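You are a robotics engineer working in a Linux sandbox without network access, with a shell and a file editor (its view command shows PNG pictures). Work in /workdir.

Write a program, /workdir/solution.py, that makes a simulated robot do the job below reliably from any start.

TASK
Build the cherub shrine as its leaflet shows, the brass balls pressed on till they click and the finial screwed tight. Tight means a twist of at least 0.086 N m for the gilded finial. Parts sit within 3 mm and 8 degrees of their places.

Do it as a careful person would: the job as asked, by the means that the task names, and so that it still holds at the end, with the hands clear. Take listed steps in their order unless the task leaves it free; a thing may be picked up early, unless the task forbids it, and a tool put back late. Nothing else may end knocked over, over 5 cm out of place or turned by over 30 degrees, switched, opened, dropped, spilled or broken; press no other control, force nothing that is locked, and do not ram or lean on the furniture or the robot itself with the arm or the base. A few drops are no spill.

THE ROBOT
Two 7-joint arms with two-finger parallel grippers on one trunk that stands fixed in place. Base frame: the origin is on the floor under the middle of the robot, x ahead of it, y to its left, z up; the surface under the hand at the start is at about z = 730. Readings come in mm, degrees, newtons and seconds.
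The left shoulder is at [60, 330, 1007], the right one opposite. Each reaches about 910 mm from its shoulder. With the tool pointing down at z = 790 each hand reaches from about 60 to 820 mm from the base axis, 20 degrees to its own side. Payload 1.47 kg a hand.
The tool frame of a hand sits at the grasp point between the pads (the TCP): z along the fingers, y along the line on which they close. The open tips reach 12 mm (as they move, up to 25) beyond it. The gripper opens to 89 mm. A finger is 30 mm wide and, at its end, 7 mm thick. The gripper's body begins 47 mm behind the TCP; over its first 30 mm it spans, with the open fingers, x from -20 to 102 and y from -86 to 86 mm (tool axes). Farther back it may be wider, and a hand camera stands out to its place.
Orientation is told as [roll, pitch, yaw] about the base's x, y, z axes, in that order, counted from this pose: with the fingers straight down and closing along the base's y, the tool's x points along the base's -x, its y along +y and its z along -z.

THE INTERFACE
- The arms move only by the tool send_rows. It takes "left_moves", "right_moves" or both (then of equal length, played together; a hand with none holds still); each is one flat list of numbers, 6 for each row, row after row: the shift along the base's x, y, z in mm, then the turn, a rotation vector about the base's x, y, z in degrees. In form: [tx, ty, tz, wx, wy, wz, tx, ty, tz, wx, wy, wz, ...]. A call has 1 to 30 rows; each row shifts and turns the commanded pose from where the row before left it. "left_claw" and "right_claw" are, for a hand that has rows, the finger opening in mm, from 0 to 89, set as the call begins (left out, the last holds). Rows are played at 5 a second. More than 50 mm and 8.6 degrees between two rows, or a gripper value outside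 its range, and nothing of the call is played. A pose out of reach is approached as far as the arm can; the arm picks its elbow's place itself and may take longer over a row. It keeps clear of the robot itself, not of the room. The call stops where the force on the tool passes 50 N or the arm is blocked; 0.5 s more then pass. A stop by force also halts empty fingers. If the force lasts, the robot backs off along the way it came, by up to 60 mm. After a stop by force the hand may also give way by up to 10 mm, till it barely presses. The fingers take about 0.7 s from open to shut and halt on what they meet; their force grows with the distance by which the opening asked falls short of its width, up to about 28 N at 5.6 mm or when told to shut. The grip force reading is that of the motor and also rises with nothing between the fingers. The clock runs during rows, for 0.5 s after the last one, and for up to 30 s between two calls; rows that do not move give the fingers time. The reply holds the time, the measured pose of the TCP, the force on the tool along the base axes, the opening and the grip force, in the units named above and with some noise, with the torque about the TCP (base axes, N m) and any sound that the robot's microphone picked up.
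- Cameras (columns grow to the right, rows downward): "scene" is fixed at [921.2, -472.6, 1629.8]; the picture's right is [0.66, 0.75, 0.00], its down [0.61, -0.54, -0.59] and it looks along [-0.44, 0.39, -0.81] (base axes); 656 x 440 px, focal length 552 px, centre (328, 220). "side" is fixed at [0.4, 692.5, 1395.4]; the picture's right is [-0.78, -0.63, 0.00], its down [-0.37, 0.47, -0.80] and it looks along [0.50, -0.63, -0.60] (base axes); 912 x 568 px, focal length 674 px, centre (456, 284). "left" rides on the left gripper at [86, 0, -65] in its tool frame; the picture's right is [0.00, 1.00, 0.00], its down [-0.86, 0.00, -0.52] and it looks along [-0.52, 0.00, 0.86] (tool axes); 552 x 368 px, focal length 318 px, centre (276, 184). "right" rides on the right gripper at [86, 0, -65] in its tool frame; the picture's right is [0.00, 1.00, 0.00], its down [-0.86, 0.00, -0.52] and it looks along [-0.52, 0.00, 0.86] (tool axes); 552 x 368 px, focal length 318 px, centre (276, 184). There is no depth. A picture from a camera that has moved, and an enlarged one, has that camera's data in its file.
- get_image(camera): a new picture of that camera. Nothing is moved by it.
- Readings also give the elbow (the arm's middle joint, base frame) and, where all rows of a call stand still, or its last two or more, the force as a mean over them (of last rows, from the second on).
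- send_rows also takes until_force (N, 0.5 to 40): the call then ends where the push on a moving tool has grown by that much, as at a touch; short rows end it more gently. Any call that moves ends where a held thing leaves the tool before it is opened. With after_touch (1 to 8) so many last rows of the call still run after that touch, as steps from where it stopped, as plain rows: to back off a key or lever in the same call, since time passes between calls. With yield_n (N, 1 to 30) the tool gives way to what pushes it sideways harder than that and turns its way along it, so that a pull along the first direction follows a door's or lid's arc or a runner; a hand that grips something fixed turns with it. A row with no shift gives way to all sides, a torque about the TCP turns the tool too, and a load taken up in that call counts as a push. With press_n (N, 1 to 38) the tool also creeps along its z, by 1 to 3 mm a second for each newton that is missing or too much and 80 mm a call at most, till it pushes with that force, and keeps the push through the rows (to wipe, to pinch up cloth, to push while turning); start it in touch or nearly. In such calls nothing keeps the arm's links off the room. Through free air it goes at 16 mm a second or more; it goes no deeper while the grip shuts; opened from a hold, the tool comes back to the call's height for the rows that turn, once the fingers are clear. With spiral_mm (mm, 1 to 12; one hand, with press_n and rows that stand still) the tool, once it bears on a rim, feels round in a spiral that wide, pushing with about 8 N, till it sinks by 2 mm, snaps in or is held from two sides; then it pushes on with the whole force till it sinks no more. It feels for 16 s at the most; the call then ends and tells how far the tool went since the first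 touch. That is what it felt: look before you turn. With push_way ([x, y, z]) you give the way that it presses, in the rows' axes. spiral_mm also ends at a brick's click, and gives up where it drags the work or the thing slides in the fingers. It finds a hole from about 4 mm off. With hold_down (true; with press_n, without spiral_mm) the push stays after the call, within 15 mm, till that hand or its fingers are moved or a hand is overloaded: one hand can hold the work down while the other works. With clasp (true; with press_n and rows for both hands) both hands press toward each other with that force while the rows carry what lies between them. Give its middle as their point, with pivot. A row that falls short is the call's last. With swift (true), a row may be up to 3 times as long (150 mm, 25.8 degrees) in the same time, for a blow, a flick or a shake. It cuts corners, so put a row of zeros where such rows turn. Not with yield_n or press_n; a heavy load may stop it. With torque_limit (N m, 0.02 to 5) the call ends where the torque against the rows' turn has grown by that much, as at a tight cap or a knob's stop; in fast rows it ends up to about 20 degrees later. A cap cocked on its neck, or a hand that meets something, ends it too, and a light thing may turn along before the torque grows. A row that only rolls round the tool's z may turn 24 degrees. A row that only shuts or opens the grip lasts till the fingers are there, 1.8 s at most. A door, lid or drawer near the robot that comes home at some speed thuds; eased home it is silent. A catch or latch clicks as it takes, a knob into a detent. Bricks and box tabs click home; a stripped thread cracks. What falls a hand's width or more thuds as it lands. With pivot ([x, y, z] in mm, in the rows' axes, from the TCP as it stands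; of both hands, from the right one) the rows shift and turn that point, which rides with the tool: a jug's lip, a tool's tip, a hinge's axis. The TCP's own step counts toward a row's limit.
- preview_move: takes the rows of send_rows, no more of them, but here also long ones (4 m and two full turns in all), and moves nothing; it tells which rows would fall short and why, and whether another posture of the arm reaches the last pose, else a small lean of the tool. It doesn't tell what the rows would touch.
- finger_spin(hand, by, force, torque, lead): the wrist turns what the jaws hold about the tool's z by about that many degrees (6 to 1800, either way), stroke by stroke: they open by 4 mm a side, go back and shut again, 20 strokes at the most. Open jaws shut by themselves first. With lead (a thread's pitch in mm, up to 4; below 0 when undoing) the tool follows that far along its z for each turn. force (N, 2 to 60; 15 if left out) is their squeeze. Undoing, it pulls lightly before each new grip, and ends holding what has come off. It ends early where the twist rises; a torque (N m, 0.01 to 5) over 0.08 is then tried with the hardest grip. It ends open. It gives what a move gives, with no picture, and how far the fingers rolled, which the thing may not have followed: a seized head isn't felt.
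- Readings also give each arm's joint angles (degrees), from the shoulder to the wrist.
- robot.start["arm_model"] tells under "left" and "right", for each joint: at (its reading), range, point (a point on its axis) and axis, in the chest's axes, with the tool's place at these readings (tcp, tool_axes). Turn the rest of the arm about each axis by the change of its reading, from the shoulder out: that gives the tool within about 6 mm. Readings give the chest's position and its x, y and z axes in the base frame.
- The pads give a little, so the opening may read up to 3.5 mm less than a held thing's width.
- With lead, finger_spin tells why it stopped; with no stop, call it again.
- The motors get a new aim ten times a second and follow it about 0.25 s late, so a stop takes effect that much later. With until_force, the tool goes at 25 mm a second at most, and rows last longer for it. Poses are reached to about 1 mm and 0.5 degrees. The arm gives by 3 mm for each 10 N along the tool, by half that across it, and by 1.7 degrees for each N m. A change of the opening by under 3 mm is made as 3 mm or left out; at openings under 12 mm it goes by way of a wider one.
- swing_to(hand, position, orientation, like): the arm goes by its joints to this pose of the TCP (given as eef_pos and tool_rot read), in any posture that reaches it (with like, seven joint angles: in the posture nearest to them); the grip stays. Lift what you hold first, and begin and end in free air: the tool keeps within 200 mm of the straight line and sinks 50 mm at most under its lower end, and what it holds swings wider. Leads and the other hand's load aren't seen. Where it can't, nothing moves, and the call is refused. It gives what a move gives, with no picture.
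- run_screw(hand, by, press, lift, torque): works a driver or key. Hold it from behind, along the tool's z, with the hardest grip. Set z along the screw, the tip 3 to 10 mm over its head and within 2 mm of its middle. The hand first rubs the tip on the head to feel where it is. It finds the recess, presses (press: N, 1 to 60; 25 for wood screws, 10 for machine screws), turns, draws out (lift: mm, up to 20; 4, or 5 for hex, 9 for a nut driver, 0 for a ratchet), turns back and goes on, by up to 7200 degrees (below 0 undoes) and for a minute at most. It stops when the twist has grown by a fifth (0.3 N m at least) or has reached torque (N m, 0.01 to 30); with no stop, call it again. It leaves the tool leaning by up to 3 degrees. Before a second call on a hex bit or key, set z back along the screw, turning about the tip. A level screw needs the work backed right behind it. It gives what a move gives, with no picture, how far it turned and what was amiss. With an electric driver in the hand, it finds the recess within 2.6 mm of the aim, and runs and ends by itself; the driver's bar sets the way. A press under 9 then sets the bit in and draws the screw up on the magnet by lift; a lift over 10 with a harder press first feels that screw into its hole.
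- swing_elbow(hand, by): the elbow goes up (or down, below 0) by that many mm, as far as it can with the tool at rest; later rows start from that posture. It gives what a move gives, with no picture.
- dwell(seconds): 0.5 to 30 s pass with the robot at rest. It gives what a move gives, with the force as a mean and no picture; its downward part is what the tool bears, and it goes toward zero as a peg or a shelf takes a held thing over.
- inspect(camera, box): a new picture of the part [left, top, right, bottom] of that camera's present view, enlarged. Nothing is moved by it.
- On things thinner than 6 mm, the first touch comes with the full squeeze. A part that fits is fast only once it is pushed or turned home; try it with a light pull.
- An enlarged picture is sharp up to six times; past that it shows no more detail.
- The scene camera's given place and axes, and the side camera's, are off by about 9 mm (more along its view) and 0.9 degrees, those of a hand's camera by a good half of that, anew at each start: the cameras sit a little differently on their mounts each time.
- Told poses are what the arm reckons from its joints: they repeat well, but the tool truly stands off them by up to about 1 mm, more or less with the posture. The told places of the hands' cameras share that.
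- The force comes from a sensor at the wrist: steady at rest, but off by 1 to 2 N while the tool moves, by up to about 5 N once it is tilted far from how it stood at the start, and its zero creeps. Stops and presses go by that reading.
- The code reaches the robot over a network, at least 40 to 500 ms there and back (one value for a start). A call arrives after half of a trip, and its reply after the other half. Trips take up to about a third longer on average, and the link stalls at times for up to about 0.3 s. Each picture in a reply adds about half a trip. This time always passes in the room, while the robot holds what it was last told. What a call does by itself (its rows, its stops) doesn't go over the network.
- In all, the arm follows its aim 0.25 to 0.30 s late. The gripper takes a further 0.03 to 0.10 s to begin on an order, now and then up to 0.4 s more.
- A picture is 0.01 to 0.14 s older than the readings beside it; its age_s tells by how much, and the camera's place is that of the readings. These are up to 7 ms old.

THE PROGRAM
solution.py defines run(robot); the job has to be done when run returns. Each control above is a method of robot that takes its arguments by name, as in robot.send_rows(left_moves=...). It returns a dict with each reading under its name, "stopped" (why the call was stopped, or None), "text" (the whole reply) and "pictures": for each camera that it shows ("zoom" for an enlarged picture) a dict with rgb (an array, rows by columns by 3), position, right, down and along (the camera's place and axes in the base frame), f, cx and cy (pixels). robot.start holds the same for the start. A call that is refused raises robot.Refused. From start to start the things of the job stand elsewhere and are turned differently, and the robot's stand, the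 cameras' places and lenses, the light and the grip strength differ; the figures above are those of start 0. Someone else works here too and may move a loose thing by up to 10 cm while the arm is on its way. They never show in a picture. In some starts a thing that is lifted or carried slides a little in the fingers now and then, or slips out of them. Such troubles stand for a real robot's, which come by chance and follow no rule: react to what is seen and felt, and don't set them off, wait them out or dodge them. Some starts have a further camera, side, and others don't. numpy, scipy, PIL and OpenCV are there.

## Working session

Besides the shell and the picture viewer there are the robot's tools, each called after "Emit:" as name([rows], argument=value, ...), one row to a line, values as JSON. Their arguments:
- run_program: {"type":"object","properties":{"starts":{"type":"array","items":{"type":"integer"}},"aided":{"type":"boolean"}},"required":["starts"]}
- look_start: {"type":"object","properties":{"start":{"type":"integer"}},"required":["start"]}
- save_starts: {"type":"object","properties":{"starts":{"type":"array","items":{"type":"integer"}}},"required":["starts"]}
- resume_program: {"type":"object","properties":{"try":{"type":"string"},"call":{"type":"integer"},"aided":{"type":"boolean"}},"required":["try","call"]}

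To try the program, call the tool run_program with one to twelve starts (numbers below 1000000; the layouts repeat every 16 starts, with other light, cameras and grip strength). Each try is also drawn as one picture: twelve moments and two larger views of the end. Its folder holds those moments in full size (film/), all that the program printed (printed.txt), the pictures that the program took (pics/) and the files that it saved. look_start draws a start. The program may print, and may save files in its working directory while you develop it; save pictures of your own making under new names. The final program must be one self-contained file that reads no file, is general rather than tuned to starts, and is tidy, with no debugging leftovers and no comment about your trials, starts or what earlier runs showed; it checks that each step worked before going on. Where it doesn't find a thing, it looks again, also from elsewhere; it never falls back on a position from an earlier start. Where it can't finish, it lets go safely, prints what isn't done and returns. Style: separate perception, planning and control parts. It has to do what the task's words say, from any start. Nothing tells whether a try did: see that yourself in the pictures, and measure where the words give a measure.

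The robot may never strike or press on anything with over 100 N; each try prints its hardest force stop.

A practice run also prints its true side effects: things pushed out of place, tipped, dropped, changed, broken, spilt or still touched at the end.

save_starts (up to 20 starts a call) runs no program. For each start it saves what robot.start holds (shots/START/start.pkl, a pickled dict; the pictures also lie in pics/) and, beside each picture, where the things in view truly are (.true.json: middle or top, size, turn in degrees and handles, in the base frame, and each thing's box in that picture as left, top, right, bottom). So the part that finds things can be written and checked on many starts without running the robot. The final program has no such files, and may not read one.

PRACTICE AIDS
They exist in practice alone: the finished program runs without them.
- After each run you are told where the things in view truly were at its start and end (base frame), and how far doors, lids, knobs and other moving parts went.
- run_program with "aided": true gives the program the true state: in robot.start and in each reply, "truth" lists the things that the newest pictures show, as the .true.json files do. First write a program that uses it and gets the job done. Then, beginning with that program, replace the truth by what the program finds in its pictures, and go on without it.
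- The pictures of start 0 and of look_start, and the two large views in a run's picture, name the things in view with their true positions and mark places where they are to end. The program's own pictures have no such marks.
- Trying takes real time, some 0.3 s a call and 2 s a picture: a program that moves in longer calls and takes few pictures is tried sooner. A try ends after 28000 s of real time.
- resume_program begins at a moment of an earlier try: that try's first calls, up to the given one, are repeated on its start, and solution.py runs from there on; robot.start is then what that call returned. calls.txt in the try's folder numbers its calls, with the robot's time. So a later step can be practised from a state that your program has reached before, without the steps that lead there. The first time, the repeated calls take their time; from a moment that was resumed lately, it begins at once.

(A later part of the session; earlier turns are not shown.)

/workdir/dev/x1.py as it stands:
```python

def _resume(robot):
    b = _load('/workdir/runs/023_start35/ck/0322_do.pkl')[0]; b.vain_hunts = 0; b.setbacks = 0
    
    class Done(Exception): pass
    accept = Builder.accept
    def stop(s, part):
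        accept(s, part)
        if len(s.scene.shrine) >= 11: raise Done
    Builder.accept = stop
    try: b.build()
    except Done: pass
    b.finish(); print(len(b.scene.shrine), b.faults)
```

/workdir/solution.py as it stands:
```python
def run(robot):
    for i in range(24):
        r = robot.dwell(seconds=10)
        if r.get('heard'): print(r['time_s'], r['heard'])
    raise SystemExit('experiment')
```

Emit:
run_program(starts=[47,31])

```text
start 47: the program crashed; ended at 255 s after 24 calls; force stops 0; side effects: none; picture: runs/028_start47/film.png
truly, at the start (base frame, mm): black plinth middle [487.0, -61.0, 777.0], turned 180.0 degrees; turned leg middle [334.0, 126.0, 740.0], turned 90.0 degrees; turned leg middle [344.0, 76.0, 740.0], turned 88.0 degrees; turned leg middle [435.0, 236.0, 757.0], turned 141.0 degrees; turned leg middle [551.0, 363.0, 740.0], turned -2.0 degrees; black deck middle [530.0, 175.0, 757.0], turned -90.0 degrees; gilded timer case middle [684.0, 276.0, 816.0], turned -22.0 degrees; cherub panel middle [667.0, -350.0, 807.0], turned -90.0 degrees; resin wing middle [660.0, -222.0, 775.0], turned -90.0 degrees; candle cup middle [652.0, -435.0, 742.0], turned -84.0 degrees; little candle middle [507.0, -449.0, 737.0], turned 0.0 degrees; resin wing middle [590.0, -222.0, 775.0], turned -90.0 degrees; candle cup middle [405.0, -262.0, 753.0], turned 88.0 degrees; little candle middle [463.0, -380.0, 766.0], turned -149.0 degrees; halo cog middle [640.0, 110.0, 748.0], turned -90.0 degrees; oval medallion middle [590.0, -340.0, 764.0], turned -90.0 degrees
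truly, at the end (base frame, mm): black plinth middle [487.0, -61.0, 777.0], turned 180.0 degrees; turned leg middle [334.0, 126.0, 740.0], turned 90.0 degrees; turned leg middle [344.0, 76.0, 740.0], turned 88.0 degrees; turned leg middle [435.0, 236.0, 757.0], turned 141.0 degrees; turned leg middle [551.0, 363.0, 740.0], turned -2.0 degrees; black deck middle [530.0, 175.0, 757.0], turned -90.0 degrees; gilded timer case middle [684.0, 276.0, 816.0], turned -22.0 degrees; cherub panel middle [667.0, -350.0, 807.0], turned -90.0 degrees; resin wing middle [660.0, -222.0, 775.0], turned -90.0 degrees; candle cup middle [652.0, -435.0, 742.0], turned -84.0 degrees; little candle middle [507.0, -449.0, 737.0], turned 0.0 degrees; resin wing middle [590.0, -222.0, 775.0], turned -90.0 degrees; candle cup middle [405.0, -262.0, 753.0], turned 88.0 degrees; little candle middle [463.0, -380.0, 766.0], turned -149.0 degrees; halo cog middle [640.0, 110.0, 748.0], turned -90.0 degrees; oval medallion middle [590.0, -340.0, 764.0], turned -90.0 degrees
experiment

start 31: the program crashed; ended at 262 s after 24 calls; force stops 0; side effects: none; picture: runs/028_start31/film.png
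truly, at the start (base frame, mm): black plinth middle [487.0, -61.0, 777.0], turned 180.0 degrees; turned leg middle [334.0, 126.0, 740.0], turned 90.0 degrees; turned leg middle [344.0, 76.0, 740.0], turned 88.0 degrees; turned leg middle [435.0, 236.0, 757.0], turned 141.0 degrees; turned leg middle [551.0, 363.0, 740.0], turned -2.0 degrees; black deck middle [530.0, 175.0, 757.0], turned -90.0 degrees; gilded timer case middle [684.0, 276.0, 816.0], turned -22.0 degrees; cherub panel middle [667.0, -350.0, 807.0], turned -90.0 degrees; resin wing middle [660.0, -222.0, 775.0], turned -90.0 degrees; candle cup middle [652.0, -435.0, 742.0], turned -84.0 degrees; little candle middle [507.0, -449.0, 737.0], turned 0.0 degrees; resin wing middle [590.0, -222.0, 775.0], turned -90.0 degrees; candle cup middle [405.0, -262.0, 753.0], turned 88.0 degrees; little candle middle [463.0, -380.0, 766.0], turned -149.0 degrees; halo cog middle [640.0, 110.0, 748.0], turned -90.0 degrees; oval medallion middle [590.0, -340.0, 764.0], turned -90.0 degrees
truly, at the end (base frame, mm): black plinth middle [487.0, -61.0, 777.0], turned 180.0 degrees; turned leg middle [334.0, 126.0, 740.0], turned 90.0 degrees; turned leg middle [344.0, 76.0, 740.0], turned 88.0 degrees; turned leg middle [435.0, 236.0, 757.0], turned 141.0 degrees; turned leg middle [551.0, 363.0, 740.0], turned -2.0 degrees; black deck middle [530.0, 175.0, 757.0], turned -90.0 degrees; gilded timer case middle [684.0, 276.0, 816.0], turned -22.0 degrees; cherub panel middle [667.0, -350.0, 807.0], turned -90.0 degrees; resin wing middle [660.0, -222.0, 775.0], turned -90.0 degrees; candle cup middle [652.0, -435.0, 742.0], turned -84.0 degrees; little candle middle [507.0, -449.0, 737.0], turned 0.0 degrees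; resin wing middle [590.0, -222.0, 775.0], turned -90.0 degrees; candle cup middle [405.0, -262.0, 753.0], turned 88.0 degrees; little candle middle [463.0, -380.0, 766.0], turned -149.0 degrees; halo cog middle [640.0, 110.0, 748.0], turned -90.0 degrees; oval medallion middle [590.0, -340.0, 764.0], turned -90.0 degrees
experiment
```

```bash
cd /workdir; wc src/*.py; cat dev/mk.sh dev/rs.sh
```

```text
    15     50    382 src/00_head.py
   284   1353  11947 src/10_geometry.py
   219   1544  10326 src/20_kit.py
   172   1006   8206 src/30_fit.py
   231   1390  11699 src/35_find.py
   169   1117   9225 src/40_scene.py
   145   1025   8291 src/50_arm.py
   236   1435  11365 src/55_grasp.py
    90    619   4936 src/58_route.py
   186    825   8098 src/70_hand.py
   138    656   6369 src/75_look.py
   317   1566  15211 src/80_job.py
  2202  12586 106055 total
#!/bin/bash
# mk.sh [final | extra.py ...]
cd /workdir
python3 - "$@" <<'P'
import glob,sys
s='\n\n'.join(open(f).read().strip('\n')+'\n' for f in sorted(glob.glob('src/*.py')))
if sys.argv[1:]!=['final']: s+=''.join(open(f).read() for f in ['dev/harness.py']+sys.argv[1:])
open('solution.py','w').write(s); compile(s,'solution.py','exec')
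P
#!/bin/bash
# rs.sh RUN CKPREFIX [last step count]
cd /workdir; f=$(ls /workdir/runs/$1/ck/$2* | head -1)
cat > dev/x1.py <<P

def _resume(robot):
    b = _load('$f')[0]; b.vain_hunts = 0; b.setbacks = 0
    $4
    class Done(Exception): pass
    accept = Builder.accept
    def stop(s, part):
        accept(s, part)
        if len(s.scene.shrine) >= ${3:-99}: raise Done
    Builder.accept = stop
    try: b.build()
    except Done: pass
    b.finish(); print(len(b.scene.shrine), b.faults)
P
dev/mk.sh dev/x1.py; echo $f
```

```bash
cd /workdir; cat src/70_hand.py src/75_look.py
```

```text
# ---------------------------------------------------------------------------
# Control: one hand's moves, grip and camera
# ---------------------------------------------------------------------------

COMPLIANCE = np.array([0.15, 0.15, 0.28])


class Setback(Exception):
    """Something didn't go as planned. `lost` is a thing that has to be found again."""

    def __init__(self, message, lost=None):
        super().__init__(message)
        self.lost = lost


class Refusal(Setback):
    """The robot would not do what it was told."""


class Link:
    """The robot's controls, its newest readings and the sounds that it has heard."""

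    def __init__(self, robot):
        self.robot, self.readings, self.heard = robot, dict(robot.start), []

    def call(self, control, **arguments):
        try:
            reply = getattr(self.robot, control)(**arguments)
        except self.robot.Refused as refusal:
            raise Refusal(f"{control} was refused: {refusal}") from refusal
        self.readings.update(reply)
        if reply.get("heard"):
            self.heard.append(str(reply["heard"]))
        return reply


class Hand:
    """A gripper with its camera. `held` is the part in it, in the tool's frame, and `grasp` how it is held."""

    def __init__(self, link, side):
        self.link, self.side, self.arm = link, side, Arm(side, link.readings)
        self.lens = link.readings["pictures"][side]
        self.mount, self.cast, self.held, self.grasp = CAMERA, (0, 0), None, None

    def reading(self, name):
        return np.array(self.link.readings[f"{self.side}_{name}"], float)

    @property
    def tool(self):
        roll, pitch, yaw = self.reading("tool_rot")
        return shift(*self.reading("eef_pos")) @ turn(z=yaw) @ turn(y=pitch) @ turn(x=roll) @ DOWN

    @property
    def gap(self):
        return float(self.reading("finger_gap"))

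    @property
    def part(self):
        """The part in the hand, where it is now."""
        return self.held.at(self.tool @ self.held.pose)

    def _move(self, control, **arguments):
        reply = self.link.call(control, **arguments)
        if self.held and ("left the tool" in (reply["stopped"] or "") or self.gap < 0.4 * self.grasp.width):
            part, self.held = self.part, None
            raise Setback(f"the {part.kind.name} slipped out of the fingers", part)
        return reply

    def play(self, rows, claw=None, **options):
        options[f"{self.side}_moves"] = np.ravel(rows).round(3).tolist()
        if claw is not None:
            options[f"{self.side}_claw"] = float(claw)
        return self._move("send_rows", **options)

    def set_gap(self, opening):
        if abs(opening - self.gap) > 2:
            self.play(np.zeros((2, 6)), opening)

    def way_to(self, goal):
        return np.r_[(goal - self.tool)[:3, 3], turn_between(self.tool, goal)]

    def slide(self, *goals, pace=15.0, **options):
        """Goes straight from pose to pose, by about `pace` mm a row."""
        poses = [self.tool, *goals]
        ways = [np.r_[(end - start)[:3, 3], turn_between(start, end)] for start, end in zip(poses, poses[1:])]
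        counts = np.array([max(length(way[:3]) / pace, length(way[3:]) / 5) for way in ways])
        counts = (counts * min(1, (30 - len(ways)) / (counts.sum() + 1e-9))).astype(int) + 1
        return self.play(np.repeat(ways / counts[:, None], counts, 0), **options)

    def must_be_at(self, tool, lost=None):
        if length(self.way_to(tool)[:3]) > 3:
            self.arm.shun(tool)
            raise Setback(f"the {self.side} hand was held up", lost)

    def align(self, tool):
        """Edges toward a pose till the held part's foot is within its play of it."""
        foot = self.held.foot
        self.slide(tool, pace=6)
        for _ in range(7):
            if length((transform(tool, foot) - transform(self.tool, foot))[:, :2]).max() < self.held.kind.play:
                break
            self.play([0.6 * self.way_to(tool)])
        self.must_be_at(tool)

    def lower(self, depth, force):
        """Goes straight down, slowly where it begins and ends, and stops at a touch."""
        count = int(min(depth, 12 + (depth - 12) / 3)) + 1
        from_end = np.minimum(np.arange(count), np.arange(count)[::-1])
        sizes = np.clip(from_end - 4, 1, 4)
        return self.play(np.outer(sizes / sizes.sum(), (0, 0, -depth, 0, 0, 0)), until_force=force)

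    def push_down(self, force, rows=8, give=1.5):
        """Presses down, giving way to the sides so that the push stays straight."""
        self.play(np.zeros((rows, 6)), press_n=force, push_way=[0, 0, -1], yield_n=give)

    def ease(self, free_force):
        """Gives way till the hand bears no more than it did in free air."""
        for _ in range(2):
            push = self.reading("force") - free_force
            if length(push) > 4:
                self.play([[*push * COMPLIANCE, 0, 0, 0]])

    def let_go(self):
        self.held = None
        self.set_gap(self.grasp.opening)

    def beside(self, tool, back=0.0, up=0.0):
        """A pose behind or above another, as far as the arm reaches."""
        pose = shift(z=up) @ tool @ shift(z=-back)
        return self.arm.within_reach(pose[None])[0]

    def back_off(self):
        tool = self.tool
        self.slide(tool @ shift(z=-10), self.beside(tool, back=30), self.beside(tool, back=STANDOFF))

    def _swing(self, tool, posture):
        angles = Rotation.from_matrix((tool @ DOWN)[:3, :3]).as_euler("xyz", degrees=True)
        reply = self._move("swing_to", hand=self.side, position=tool[:3, 3].tolist(),
                           orientation=angles.tolist(), like=posture.tolist())
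        if length(self.way_to(tool)) > 8:
            raise Setback(f"the {self.side} arm fell short: {reply['stopped']}")

    def swing(self, goal):
        """Goes to a pose by the joints; if that is refused, feels its way along the same path by rows."""
        start, end = self.reading("joint angles"), self.arm.postures(goal[None])[0][0]
        with suppress(Refusal):
            self._swing(goal, end)
            return
        postures = np.linspace(start, end, int(abs(end - start).max() / 12) + 2)[1:]
        for posture, tool in zip(postures, [*self.arm.tools(postures)[:-1], goal]):
            self.slide(tool, pace=5, until_force=8)
            if length(self.way_to(tool)) > 8:
                self.arm.shun(goal)
                raise Setback(f"the {self.side} arm finds no way")
            with suppress(Refusal):
                self._swing(tool, posture)  # Brings the elbow back to where it was planned.

    def settle(self):
        self._move("dwell", seconds=0.5)

    def picture(self, box=None):
        if box is None:
            return self.link.call("get_image", camera=self.side)["pictures"][self.side]
        return self.link.call("inspect", camera=self.side, box=[float(edge) for edge in box])["pictures"]["zoom"]

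    def view(self, box=None):
        picture, tool = self.picture(box), self.tool
        axes = np.column_stack([picture[axis] for axis in ("right", "down", "along")])
        tool[:3, :3] = Rotation.from_matrix(axes @ CAMERA[:3, :3].T).as_matrix()
        return self.view_at(tool, picture)

    def view_at(self, tool, picture):
        hiders = fingers(self.gap, tool) + ([self.held.at(tool @ self.held.pose)] if self.held else [])
        return View(picture, tool @ self.mount, hiders, cast=self.cast)

    def close_up(self, points, margin=25):
        return self.view(self.box_around(points, margin))

    def box_around(self, points, margin):
        """The part of the camera's view, shaped like the whole, that shows points with a margin in pixels."""
        pixels = View(self.lens, self.tool @ self.mount).project(points)
        whole = np.array(self.lens["rgb"].shape[1::-1])
        low, high = np.clip([pixels.min(0) - margin, pixels.max(0) + margin], 0, whole)
        size = whole * np.clip(((high - low) / whole).max(), 1 / 5, 1)
        corner = np.clip((low + high - size) / 2, 0, whole - size)
        return np.r_[corner, corner + size]
# ---------------------------------------------------------------------------
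# Control: getting about and looking for things
# ---------------------------------------------------------------------------

QUARTERS = [(left, top, left + 288, top + 192) for top in (0, 176) for left in (0, 264)]
ROUND_THE_BOARD = [(-110, 120), (-110, 360), (130, 360), (110, 120),
                   (110, -120), (110, -330), (-110, -330), (-110, -120)]
ROUND_THE_TABLE = [(0, -240), (-100, -480), (130, -480), (200, -220), (0, 0), (-150, 0),
                   (200, 0), (200, 240), (0, 240), (0, 420)]
SURVEY_DISTANCES = (400, 330, 470)


class Workplace:
    """The two hands and what they know of the scene. One hand works at a time while the other rests."""

    def __init__(self, robot):
        link = Link(robot)
        self.hands = {hand.arm: hand for hand in (Hand(link, "left"), Hand(link, "right"))}
        self.scene, self.vain_hunts = None, 0

    def obstacles(self, hand):
        return self.scene.bodies() + robot_bodies(hand.arm, self.hands)

    def travel(self, hand, goal):
        load = load_balls(hand.gap, hand.held)
        poses = route(hand.arm, hand.reading("joint angles"), goal, load, self.obstacles(hand))
        if poses is None:
            hand.arm.shun(goal)
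            raise Setback(f"the {hand.side} arm has no clear way")
        for pose in poses:
            hand.swing(pose)

    def park(self, hand):
        if length(hand.way_to(hand.arm.rest)) > 10:
            self.travel(hand, hand.arm.rest)

    def go(self, hand, goal):
        for other in self.hands.values():
            if other is not hand:
                self.park(other)
        if length(hand.way_to(goal)) > 2:
            self.travel(hand, goal)
            hand.settle()

    def get_ready(self):
        """Calibrates the cameras on the fingers and finds the bench."""
        ahead, down = [], []
        for hand in self.hands.values():
            hand.swing(shift(400, 170 * hand.arm.outward, 1180) @ DOWN @ turn(y=-40))
        for hand in self.hands.values():
            shots = []
            for gap, box in ((60, (96, 128, 456, 368)), (25, (141, 188, 411, 368))):
                hand.set_gap(gap)
                shots.append((hand.view(box), hand.gap))
            hand.mount = camera_mount(shots)
            ahead.append(hand.view())
        for x, y, z in ((330, 170, 1180), (380, 260, 1230), (300, 120, 1250)):
            for hand in self.hands.values():
                hand.slide(shift(x, y * hand.arm.outward, z) @ DOWN, claw=15)
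                hand.settle()
                down.append(hand.view())
                hand.cast = down[-1].cast = colour_cast(down[-1])
            self.scene = find_bench(down, ahead)
            if self.scene:
                return
        raise Setback("the board and the leaflet aren't in sight")

    def look_at(self, point, distance, earlier=(), boxes=(None,)):
        options = {hand: viewpoint(arm, hand.reading("joint angles"), point, distance, hand_balls(WIDEST),
                                   self.obstacles(hand), earlier) for arm, hand in self.hands.items() if not hand.held}
        hand = min(options, key=lambda hand: options[hand][0] + 3 * (length(hand.way_to(hand.arm.rest)) < 10))
        cost, tool = options[hand]
        if np.isinf(cost):
            return []
        self.go(hand, tool)
        return [hand.view(box) for box in boxes]

    def look_round(self, point, distance, count=3):
        """Views of a point from different sides."""
        views = []
        for _ in range(count):
            views += self.look_at(point, distance, [view.eye for view in views])
        return views

    def survey(self, stations, distance):
        views = []
        for station in stations:
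            views += self.look_at(transform(self.scene.board.pose, (*station, 0)), distance, boxes=QUARTERS)
        for view in views:
            view.doubt = 0.6
        self.scene.take_stock(views, self.scene.board.middle, 800)

    def search(self, thing, radius):
        """Forgets a thing and looks closely at what lies round its place."""
        if thing in self.scene.loose:
            self.scene.loose.remove(thing)
        centre = np.r_[thing.middle[:2], LEVELS[1] + 0.5 * thing.shape.radius]
        self.scene.take_stock(self.look_round(centre, 170 + 0.8 * radius + 1.5 * thing.shape.radius), centre, radius)

    def surplus(self):
        return self.scene.surplus([hand.held for hand in self.hands.values() if hand.held])

    def review(self):
        """While parts are missing, looks closely at what may have been mistaken or passed over."""
        visited = []
        while -self.surplus() and len(visited) < 7:
            surplus = self.surplus()
            colours = {kind.colour for kind in -surplus}
            large = any(kind in LARGE for kind in -surplus)
            suspects = [thing for thing in self.scene.loose if thing.support < (0.7 if surplus[thing.kind] > 0 else 0.36)]
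            suspects.sort(key=lambda thing: thing.support)
            suspects[2:2] = [doubt for doubt in self.scene.doubts
                             if doubt.kind.colour in colours or large and doubt.kind in LARGE][:3]
            suspects = [thing for thing in suspects if all(length(thing.middle - place) > 25 for place in visited)]
            if not suspects:
                break
            visited.append(suspects[0].middle)
            self.search(suspects[0], 50)

    def find_again(self, thing):
        """Finds a thing that has been moved or dropped."""
        if thing.kind is not PLINTH:
            self.search(thing, 170)
            self.review()
        elif not any(self.scene.find_shrine(self.look_round(thing.middle, distance)) for distance in (400, 480)):
            raise Setback("the shrine is nowhere to be seen", thing)

    def hunt(self, kind):
        """Goes over the table till a part of a kind is known."""
        for stations in (ROUND_THE_BOARD, ROUND_THE_TABLE):
            self.survey(stations, SURVEY_DISTANCES[self.vain_hunts])
            self.review()
            if not -self.surplus():
                break
        if not any(thing.kind is kind for thing in (*self.scene.loose, *self.scene.shrine[:1])):
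            self.vain_hunts += 1
            raise Setback(f"no {kind.name} is to be seen")
        self.vain_hunts = 0
```

```bash
cd /workdir; cat src/80_job.py
```

```text
# ---------------------------------------------------------------------------
# Control: taking and seating the parts, and the job as a whole
# ---------------------------------------------------------------------------

HOVER = 3.0
ENTERED = {step.kind: 0.35 * step.kind.engagement for step in STEPS} | {BALL: 4.5, FINIAL: 8.5}
PRESSES = (27, 38, 38, 38)
TIGHTENING = 0.11
LEAST_SCREWING = 1000
MOST_SETBACKS = 10


class Builder(Workplace):
    """Carries out the leaflet's steps.

    `setbacks` counts those of the present step, and `unchecked` is its part while that has been
    let go in its seat but hasn't been seen to sit there.
    """

    def __init__(self, robot):
        super().__init__(robot)
        self.setbacks, self.unchecked, self.faults = 0, None, []

    def pick(self, hand, move):
        thing, scene, name = move.thing, self.scene, move.thing.kind.name
        self.go(hand, hand.beside(move.pick, back=STANDOFF))
        hand.set_gap(move.grasp.opening)
        view, hiders = hand.close_up(thing.corners), scene.hiders([thing])
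        seen, result = recognise([thing], [view], hiders, 2)
        if seen.support < 0.3 and result.extent > thing.shape.radius:
            raise Setback(f"the {name} isn't where it was", thing)
        other, rival = recognise([seen.reversed()], [view], hiders, 2)
        if rival.support > result.support + 0.08 and thing.kind in (BALL, CUP, CANDLE, DECK):
            scene.loose[scene.loose.index(thing)] = other
            raise Setback(f"the {name} lies the other way round")
        tool = min(equivalents(seen) @ move.grasp.tool, key=lambda tool: length(turn_between(tool, move.pick)))
        hand.slide(hand.beside(tool, back=50))
        hand.slide(hand.beside(tool, back=30), tool @ shift(z=-10), tool, pace=4, until_force=6)
        hand.must_be_at(tool, thing)
        hand.set_gap(0)
        if not max(move.grasp.width - 4, 1) < hand.gap < move.grasp.width + 2.5:
            raise Setback(f"the fingers missed the {name}", thing)
        pose = shift(*(inverse(hand.tool) @ tool)[:3, 3] * (1, 0, 1)) @ inverse(move.grasp.tool)
        if thing.kind is COG:
            pose = pose @ turn(z=yaw_of(inverse(tool @ pose) @ seen.pose))
        hand.held, hand.grasp = seen.at(pose), move.grasp
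        scene.loose.remove(thing)
        self.lift(hand, scene.sunk(seen))

    def lift(self, hand, sunk):
        tool = hand.tool
        hand.slide(shift(z=sunk + 3) @ tool, hand.beside(tool, up=sunk + LIFT), pace=7)

    def check_hold(self, hand):
        """Measures how the part sits between the fingers. A slide along them is hard to see and needs more proof."""
        held, gap = hand.held, hand.gap
        view = hand.close_up(hand.part.corners).from_tool(hand.mount, fingers(gap))
        steady, across = (fit_held(held, view, gap, reach) for reach in (1, 5))
        along = fit_held(held.at(fit_held(held, view, gap, 4, 4).pose), view, gap, 1.5, 4)
        proofs = (0, 0.02, 0.04 if self.setbacks % 2 else 0.25)
        best, _ = max(zip((steady, across, along), proofs), key=lambda pair: pair[0].support - pair[1])
        if best.support > 0.25:
            hand.held = held.at(best.pose)

    def set_down(self, hand, move):
        self.go(hand, hand.beside(move.place, up=STAND_DEPTH + LIFT))
        self.check_hold(hand)
        above = shift(z=6) @ tool_for(hand.held, move.goal.at(move.place @ inverse(move.grasp.tool)), move.place)
        hand.slide(above)
        hand.must_be_at(above)
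        hand.lower(9, 2.5)
        self.scene.loose.append(move.goal)
        hand.let_go()
        hand.back_off()

    def vantage(self, hand, above, step):
        """A pose that shows the shrine well, and the foot of a dark part against the bright board."""
        scene, rated = self.scene, []
        hosts = [scene.shrine[number] for number in {0, step.host} if not STEPS[number].kind.round]
        for tool in vantages(hand.arm, above, load_balls(hand.gap, hand.held), self.obstacles(hand)):
            view = hand.view_at(tool, hand.lens)
            merit = 1
            if step.kind in (CASE, PANEL, MEDALLION):
                foot = np.unique(transform(tool, hand.held.foot), axis=0)
                foot = foot[length(foot - view.eye).argsort()[:2]]
                foot = np.linspace(*foot, 5)
                backdrop = np.linspace(foot, view.on_level(view.project(foot), LEVELS[1]), 15).reshape(-1, 3)
                merit = 0.5 + distance_to([scene.leaflet, *scene.shrine], backdrop).min() / 20
            merit = min(merit, *[firmness(host, view, scene.hiders([host]), above[:3, 3]) / 15 for host in hosts])
            if merit >= 1:
                return tool
            rated.append((merit, tool))
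        return max(rated, key=lambda pair: pair[0])[1]

    def aim(self, hand, step, near):
        """Measures the part and its seat, and brings the one close above the other."""
        scene, kind = self.scene, step.kind
        self.go(hand, self.vantage(hand, hand.beside(near, up=kind.engagement + LIFT), step))
        views = [hand.view()]
        if not scene.follow_host(0, views, (1, 4)):
            raise Setback("the shrine isn't where it was", scene.shrine[0])
        self.check_hold(hand)
        if step.host:
            views.append(hand.close_up(scene.seat(step).foot + kind.engagement * UP, 40))
            scene.follow_host(step.host, views, (1, 3))
        home = tool_for(hand.held, scene.target(step), near)
        if length(hand.way_to(hand.beside(home, up=kind.engagement + LIFT))[:3]) > 20:
            self.travel(hand, hand.beside(home, up=kind.engagement + LIFT))
        hand.slide(shift(z=kind.engagement + 9) @ home, pace=8)
        hand.settle()
        close = hand.close_up(np.r_[hand.part.foot, scene.seat(step).foot + kind.engagement * UP], 30)
        close.doubt = 0
        hand.held = hand.held.at(fit_held(hand.held, close.from_tool(hand.mount, fingers(hand.gap)), hand.gap, 0.3).pose)
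        scene.follow_host(step.host, [*views, close], (0.6,))

    def peck(self, hand, home):
        """Lowers the part till it touches, lets a chamfer guide it, and gives its height over its seat."""
        kind = hand.held.kind

        def height():
            return -hand.way_to(home)[2]

        hand.lower(height() + 1.5, 7 if kind.round else 3)
        if kind.round and (landing := height()) > ENTERED[kind]:
            hand.push_down(5, rows=5, give=1)
            if ENTERED[kind] < height() < landing - 1.5:
                hand.lower(height() + 1.5, 7)
        return height()

    def insert(self, hand, step, near):
        """Lowers the part into its seat, trying further and further aside whenever it lands on the rim."""
        kind = step.kind
        home = tool_for(hand.held, self.scene.target(step), near)
        eye, foot = (hand.tool @ hand.mount)[:3, 3], hand.part.foot
        sight = foot[length(foot - eye).argmin()] - eye
        # A thin part may have turned between the fingers unseen, which swings its foot widely.
        swing = length(foot.mean(0) - hand.tool[:3, 3]) / 90 if hand.gap < 10 else 0
        spread = np.cross(home[:3, 1], UP)[:2] * (1 + swing), home[:2, 1]
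        correction, asides = np.zeros(2), 3 if kind in LARGE else 7
        for number in (0, 0, *(np.arange(asides) + asides * self.setbacks) % 21 + 1):
            aside = 0.45 * np.sqrt(number) * np.exp(2.4j * number)
            offset = correction + np.dot((aside.real, aside.imag), spread)
            hand.align(shift(*offset, kind.engagement + HOVER) @ home)
            height = self.peck(hand, home)
            if height < ENTERED[kind]:
                return
            # The camera can't tell distances well, so a miss in height is a miss along its line of sight.
            correction = np.clip(height - kind.engagement, -4 if kind.round else -1, 4) * sight[:2] / sight[2]
            hand.slide(shift(z=max(kind.engagement - height, 0) + HOVER + 1) @ hand.tool, pace=3)
        raise Setback(f"the {kind.name} doesn't go into its seat")

    def press_on(self, hand, ball):
        """Presses a ball down with the shut fingertips, harder each time, and tells whether it has clicked."""
        tool = hand.tool
        touching = shift(*ball.middle - transform(tool, (tip_reach(0) + 10) * UP)) @ tool
        hand.slide(tool @ shift(z=-20), shift(z=3) @ touching, pace=8)
        hand.set_gap(0)
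        for force in PRESSES:
            hand.push_down(force)
            hand.push_down(1)
            sounds = " ".join(hand.link.heard)
            if sounds.rfind("snap") > sounds.rfind("pop"):
                return True
        return False

    def screw_on(self, hand):
        """Spins the finial down and tells whether it has come tight. If it binds early, it is started anew."""
        rolled = 0
        for _ in range(7):
            reply = hand.link.call("finger_spin", hand=hand.side, by=1440, torque=TIGHTENING, lead=1)
            rolled += reply["fingers rolled"]
            if "torque asked for" not in (reply["stopped"] or ""):
                continue
            if rolled > LEAST_SCREWING:
                return True
            hand.link.call("finger_spin", hand=hand.side, by=-rolled - 90, lead=-1)
            rolled = 0
        return False

    def seat(self, hand, step, near):
        """Puts the part in the hand into its seat and makes it fast if it is meant to be."""
        scene, kind = self.scene, step.kind
        self.aim(hand, step, near)
        free_force = hand.reading("force")
        hand.link.heard.clear()
        self.insert(hand, step, near)
        hand.ease(free_force)
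        part = hand.part
        tight = kind is FINIAL and self.screw_on(hand)
        self.unchecked = part
        hand.let_go()
        clicked = kind is BALL and self.press_on(hand, part)
        hand.back_off()
        seat = scene.seat(step, part)
        if tight or clicked:
            self.accept(seat)
        elif kind not in (BALL, FINIAL) and (seen := scene.glance_at(seat, hand.close_up(seat.corners))):
            self.accept(seen)

    def check_seat(self, step):
        """Looks from all round at the part that has been let go in its seat."""
        scene, kind, seat = self.scene, step.kind, self.scene.seat(step)
        views = self.look_round(seat.middle, 190 + 1.5 * seat.shape.radius)
        for host in sorted({0, step.host}):
            scene.follow_host(host, views, (1, 4))
        seat, self.unchecked = scene.seat(step, self.unchecked), None
        part = scene.examine(seat, views)
        if part.support < 0.3:
            raise Setback(f"the {kind.name} isn't in its seat", seat)
        if length(part.middle - seat.middle) > (1.8 if kind is BALL else 3.5) or part.angle_to(seat.pose) > 7:
            scene.loose.append(part)
            raise Setback(f"the {kind.name} hasn't gone home")
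        if kind is FINIAL:
            self.faults.append("tightening the finial")
        self.accept(part)

    def accept(self, part):
        self.scene.shrine.append(part)
        self.setbacks, self.unchecked = 0, None

    def put_aside(self, hand):
        """Sets the part in the hand down on a free place and gives it."""
        planner, part = Planner(self.scene, list(self.hands)), hand.part
        planner.holding(hand.arm, part, hand.grasp)
        move = planner.move_aside(part)
        if np.isinf(move.cost):
            raise Setback(f"there is no room to put the {part.kind.name} down")
        self.set_down(hand, move)
        return move.goal

    def do(self, step):
        """Brings a step's part into its seat, or one move nearer to it."""
        scene = self.scene
        holders = [hand for hand in self.hands.values() if hand.held]
        parts = [hand.part for hand in holders] or [thing for thing in scene.loose if thing.kind is step.kind]
        if self.unchecked:
            return self.check_seat(step)
        if not parts:
            return self.hunt(step.kind)
        if step.kind is WING and len(parts) == 2 and not self.surplus()[WING]:
            parts = [one_of_pair(scene, list(self.hands), parts)]
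        planner = Planner(scene, list(self.hands), scene.target(step))
        for hand in holders:
            planner.holding(hand.arm, parts[0], hand.grasp)
        move = planner.first_move(parts)
        if np.isinf(move.cost):
            for arm in self.hands:
                arm.shunned.clear()
            raise Setback(f"there is no way to bring the {step.kind.name} to its seat", None if holders else parts[0])
        hand = self.hands[move.arm]
        if not holders:
            self.pick(hand, move)
        if move.goal is planner.seat:
            return self.seat(hand, step, move.place)
        return self.set_down(hand, move)

    def get_clear(self):
        """Takes a hand that is in among the things back into free air."""
        for hand in self.hands.values():
            balls = carried_balls(hand.tool[None], load_balls(hand.gap, hand.held))
            if clearance(balls, self.scene.bodies(), MARGIN)[0] < 12:
                if hand.held:
                    self.lift(hand, 0)
                else:
                    hand.set_gap(min(hand.gap + 8, WIDEST))
                    hand.back_off()

    def recover(self, setback):
        """Gets ready to go on after a setback. A part that keeps giving trouble is put down and looked at anew."""
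        self.get_clear()
        if setback.lost:
            self.find_again(setback.lost)
        for hand in self.hands.values():
            if hand.held and STANDING in hand.held.kind.rests and self.setbacks % 3 == 0:
                part = self.put_aside(hand)
                if part.kind is not MEDALLION:  # Its faces look alike.
                    self.find_again(part)

    def build(self):
        setback = None
        while (done := len(self.scene.shrine)) < len(STEPS):
            try:
                if setback:
                    self.recover(setback)
                setback = None
                self.do(STEPS[done])
            except Setback as trouble:
                print(f"Step {done}: {trouble}.")
                setback, self.setbacks = trouble, self.setbacks + 1
                if self.setbacks > MOST_SETBACKS or self.vain_hunts == len(SURVEY_DISTANCES):
                    return

    def finish(self):
        """Empties the hands and takes them away."""
        for _ in range(4):
            try:
                self.get_clear()
                for hand in sorted(self.hands.values(), key=lambda hand: not hand.held):
                    if hand.held:
                        self.put_aside(hand)
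                    self.park(hand)
                return
            except Setback as trouble:
                print(f"While finishing: {trouble}.")


def run(robot):
    builder = Builder(robot)
    try:
        builder.get_ready()
        builder.build()
        builder.finish()
    except Setback as trouble:
        print(f"Stopped: {trouble}.")
    done = len(builder.scene.shrine) if builder.scene else 0
    undone = builder.faults + [f"seating the {step.kind.name}" for step in STEPS[max(done, 1):]]
    print(f"Not done: {', '.join(undone)}." if undone else "The shrine is built.")
```

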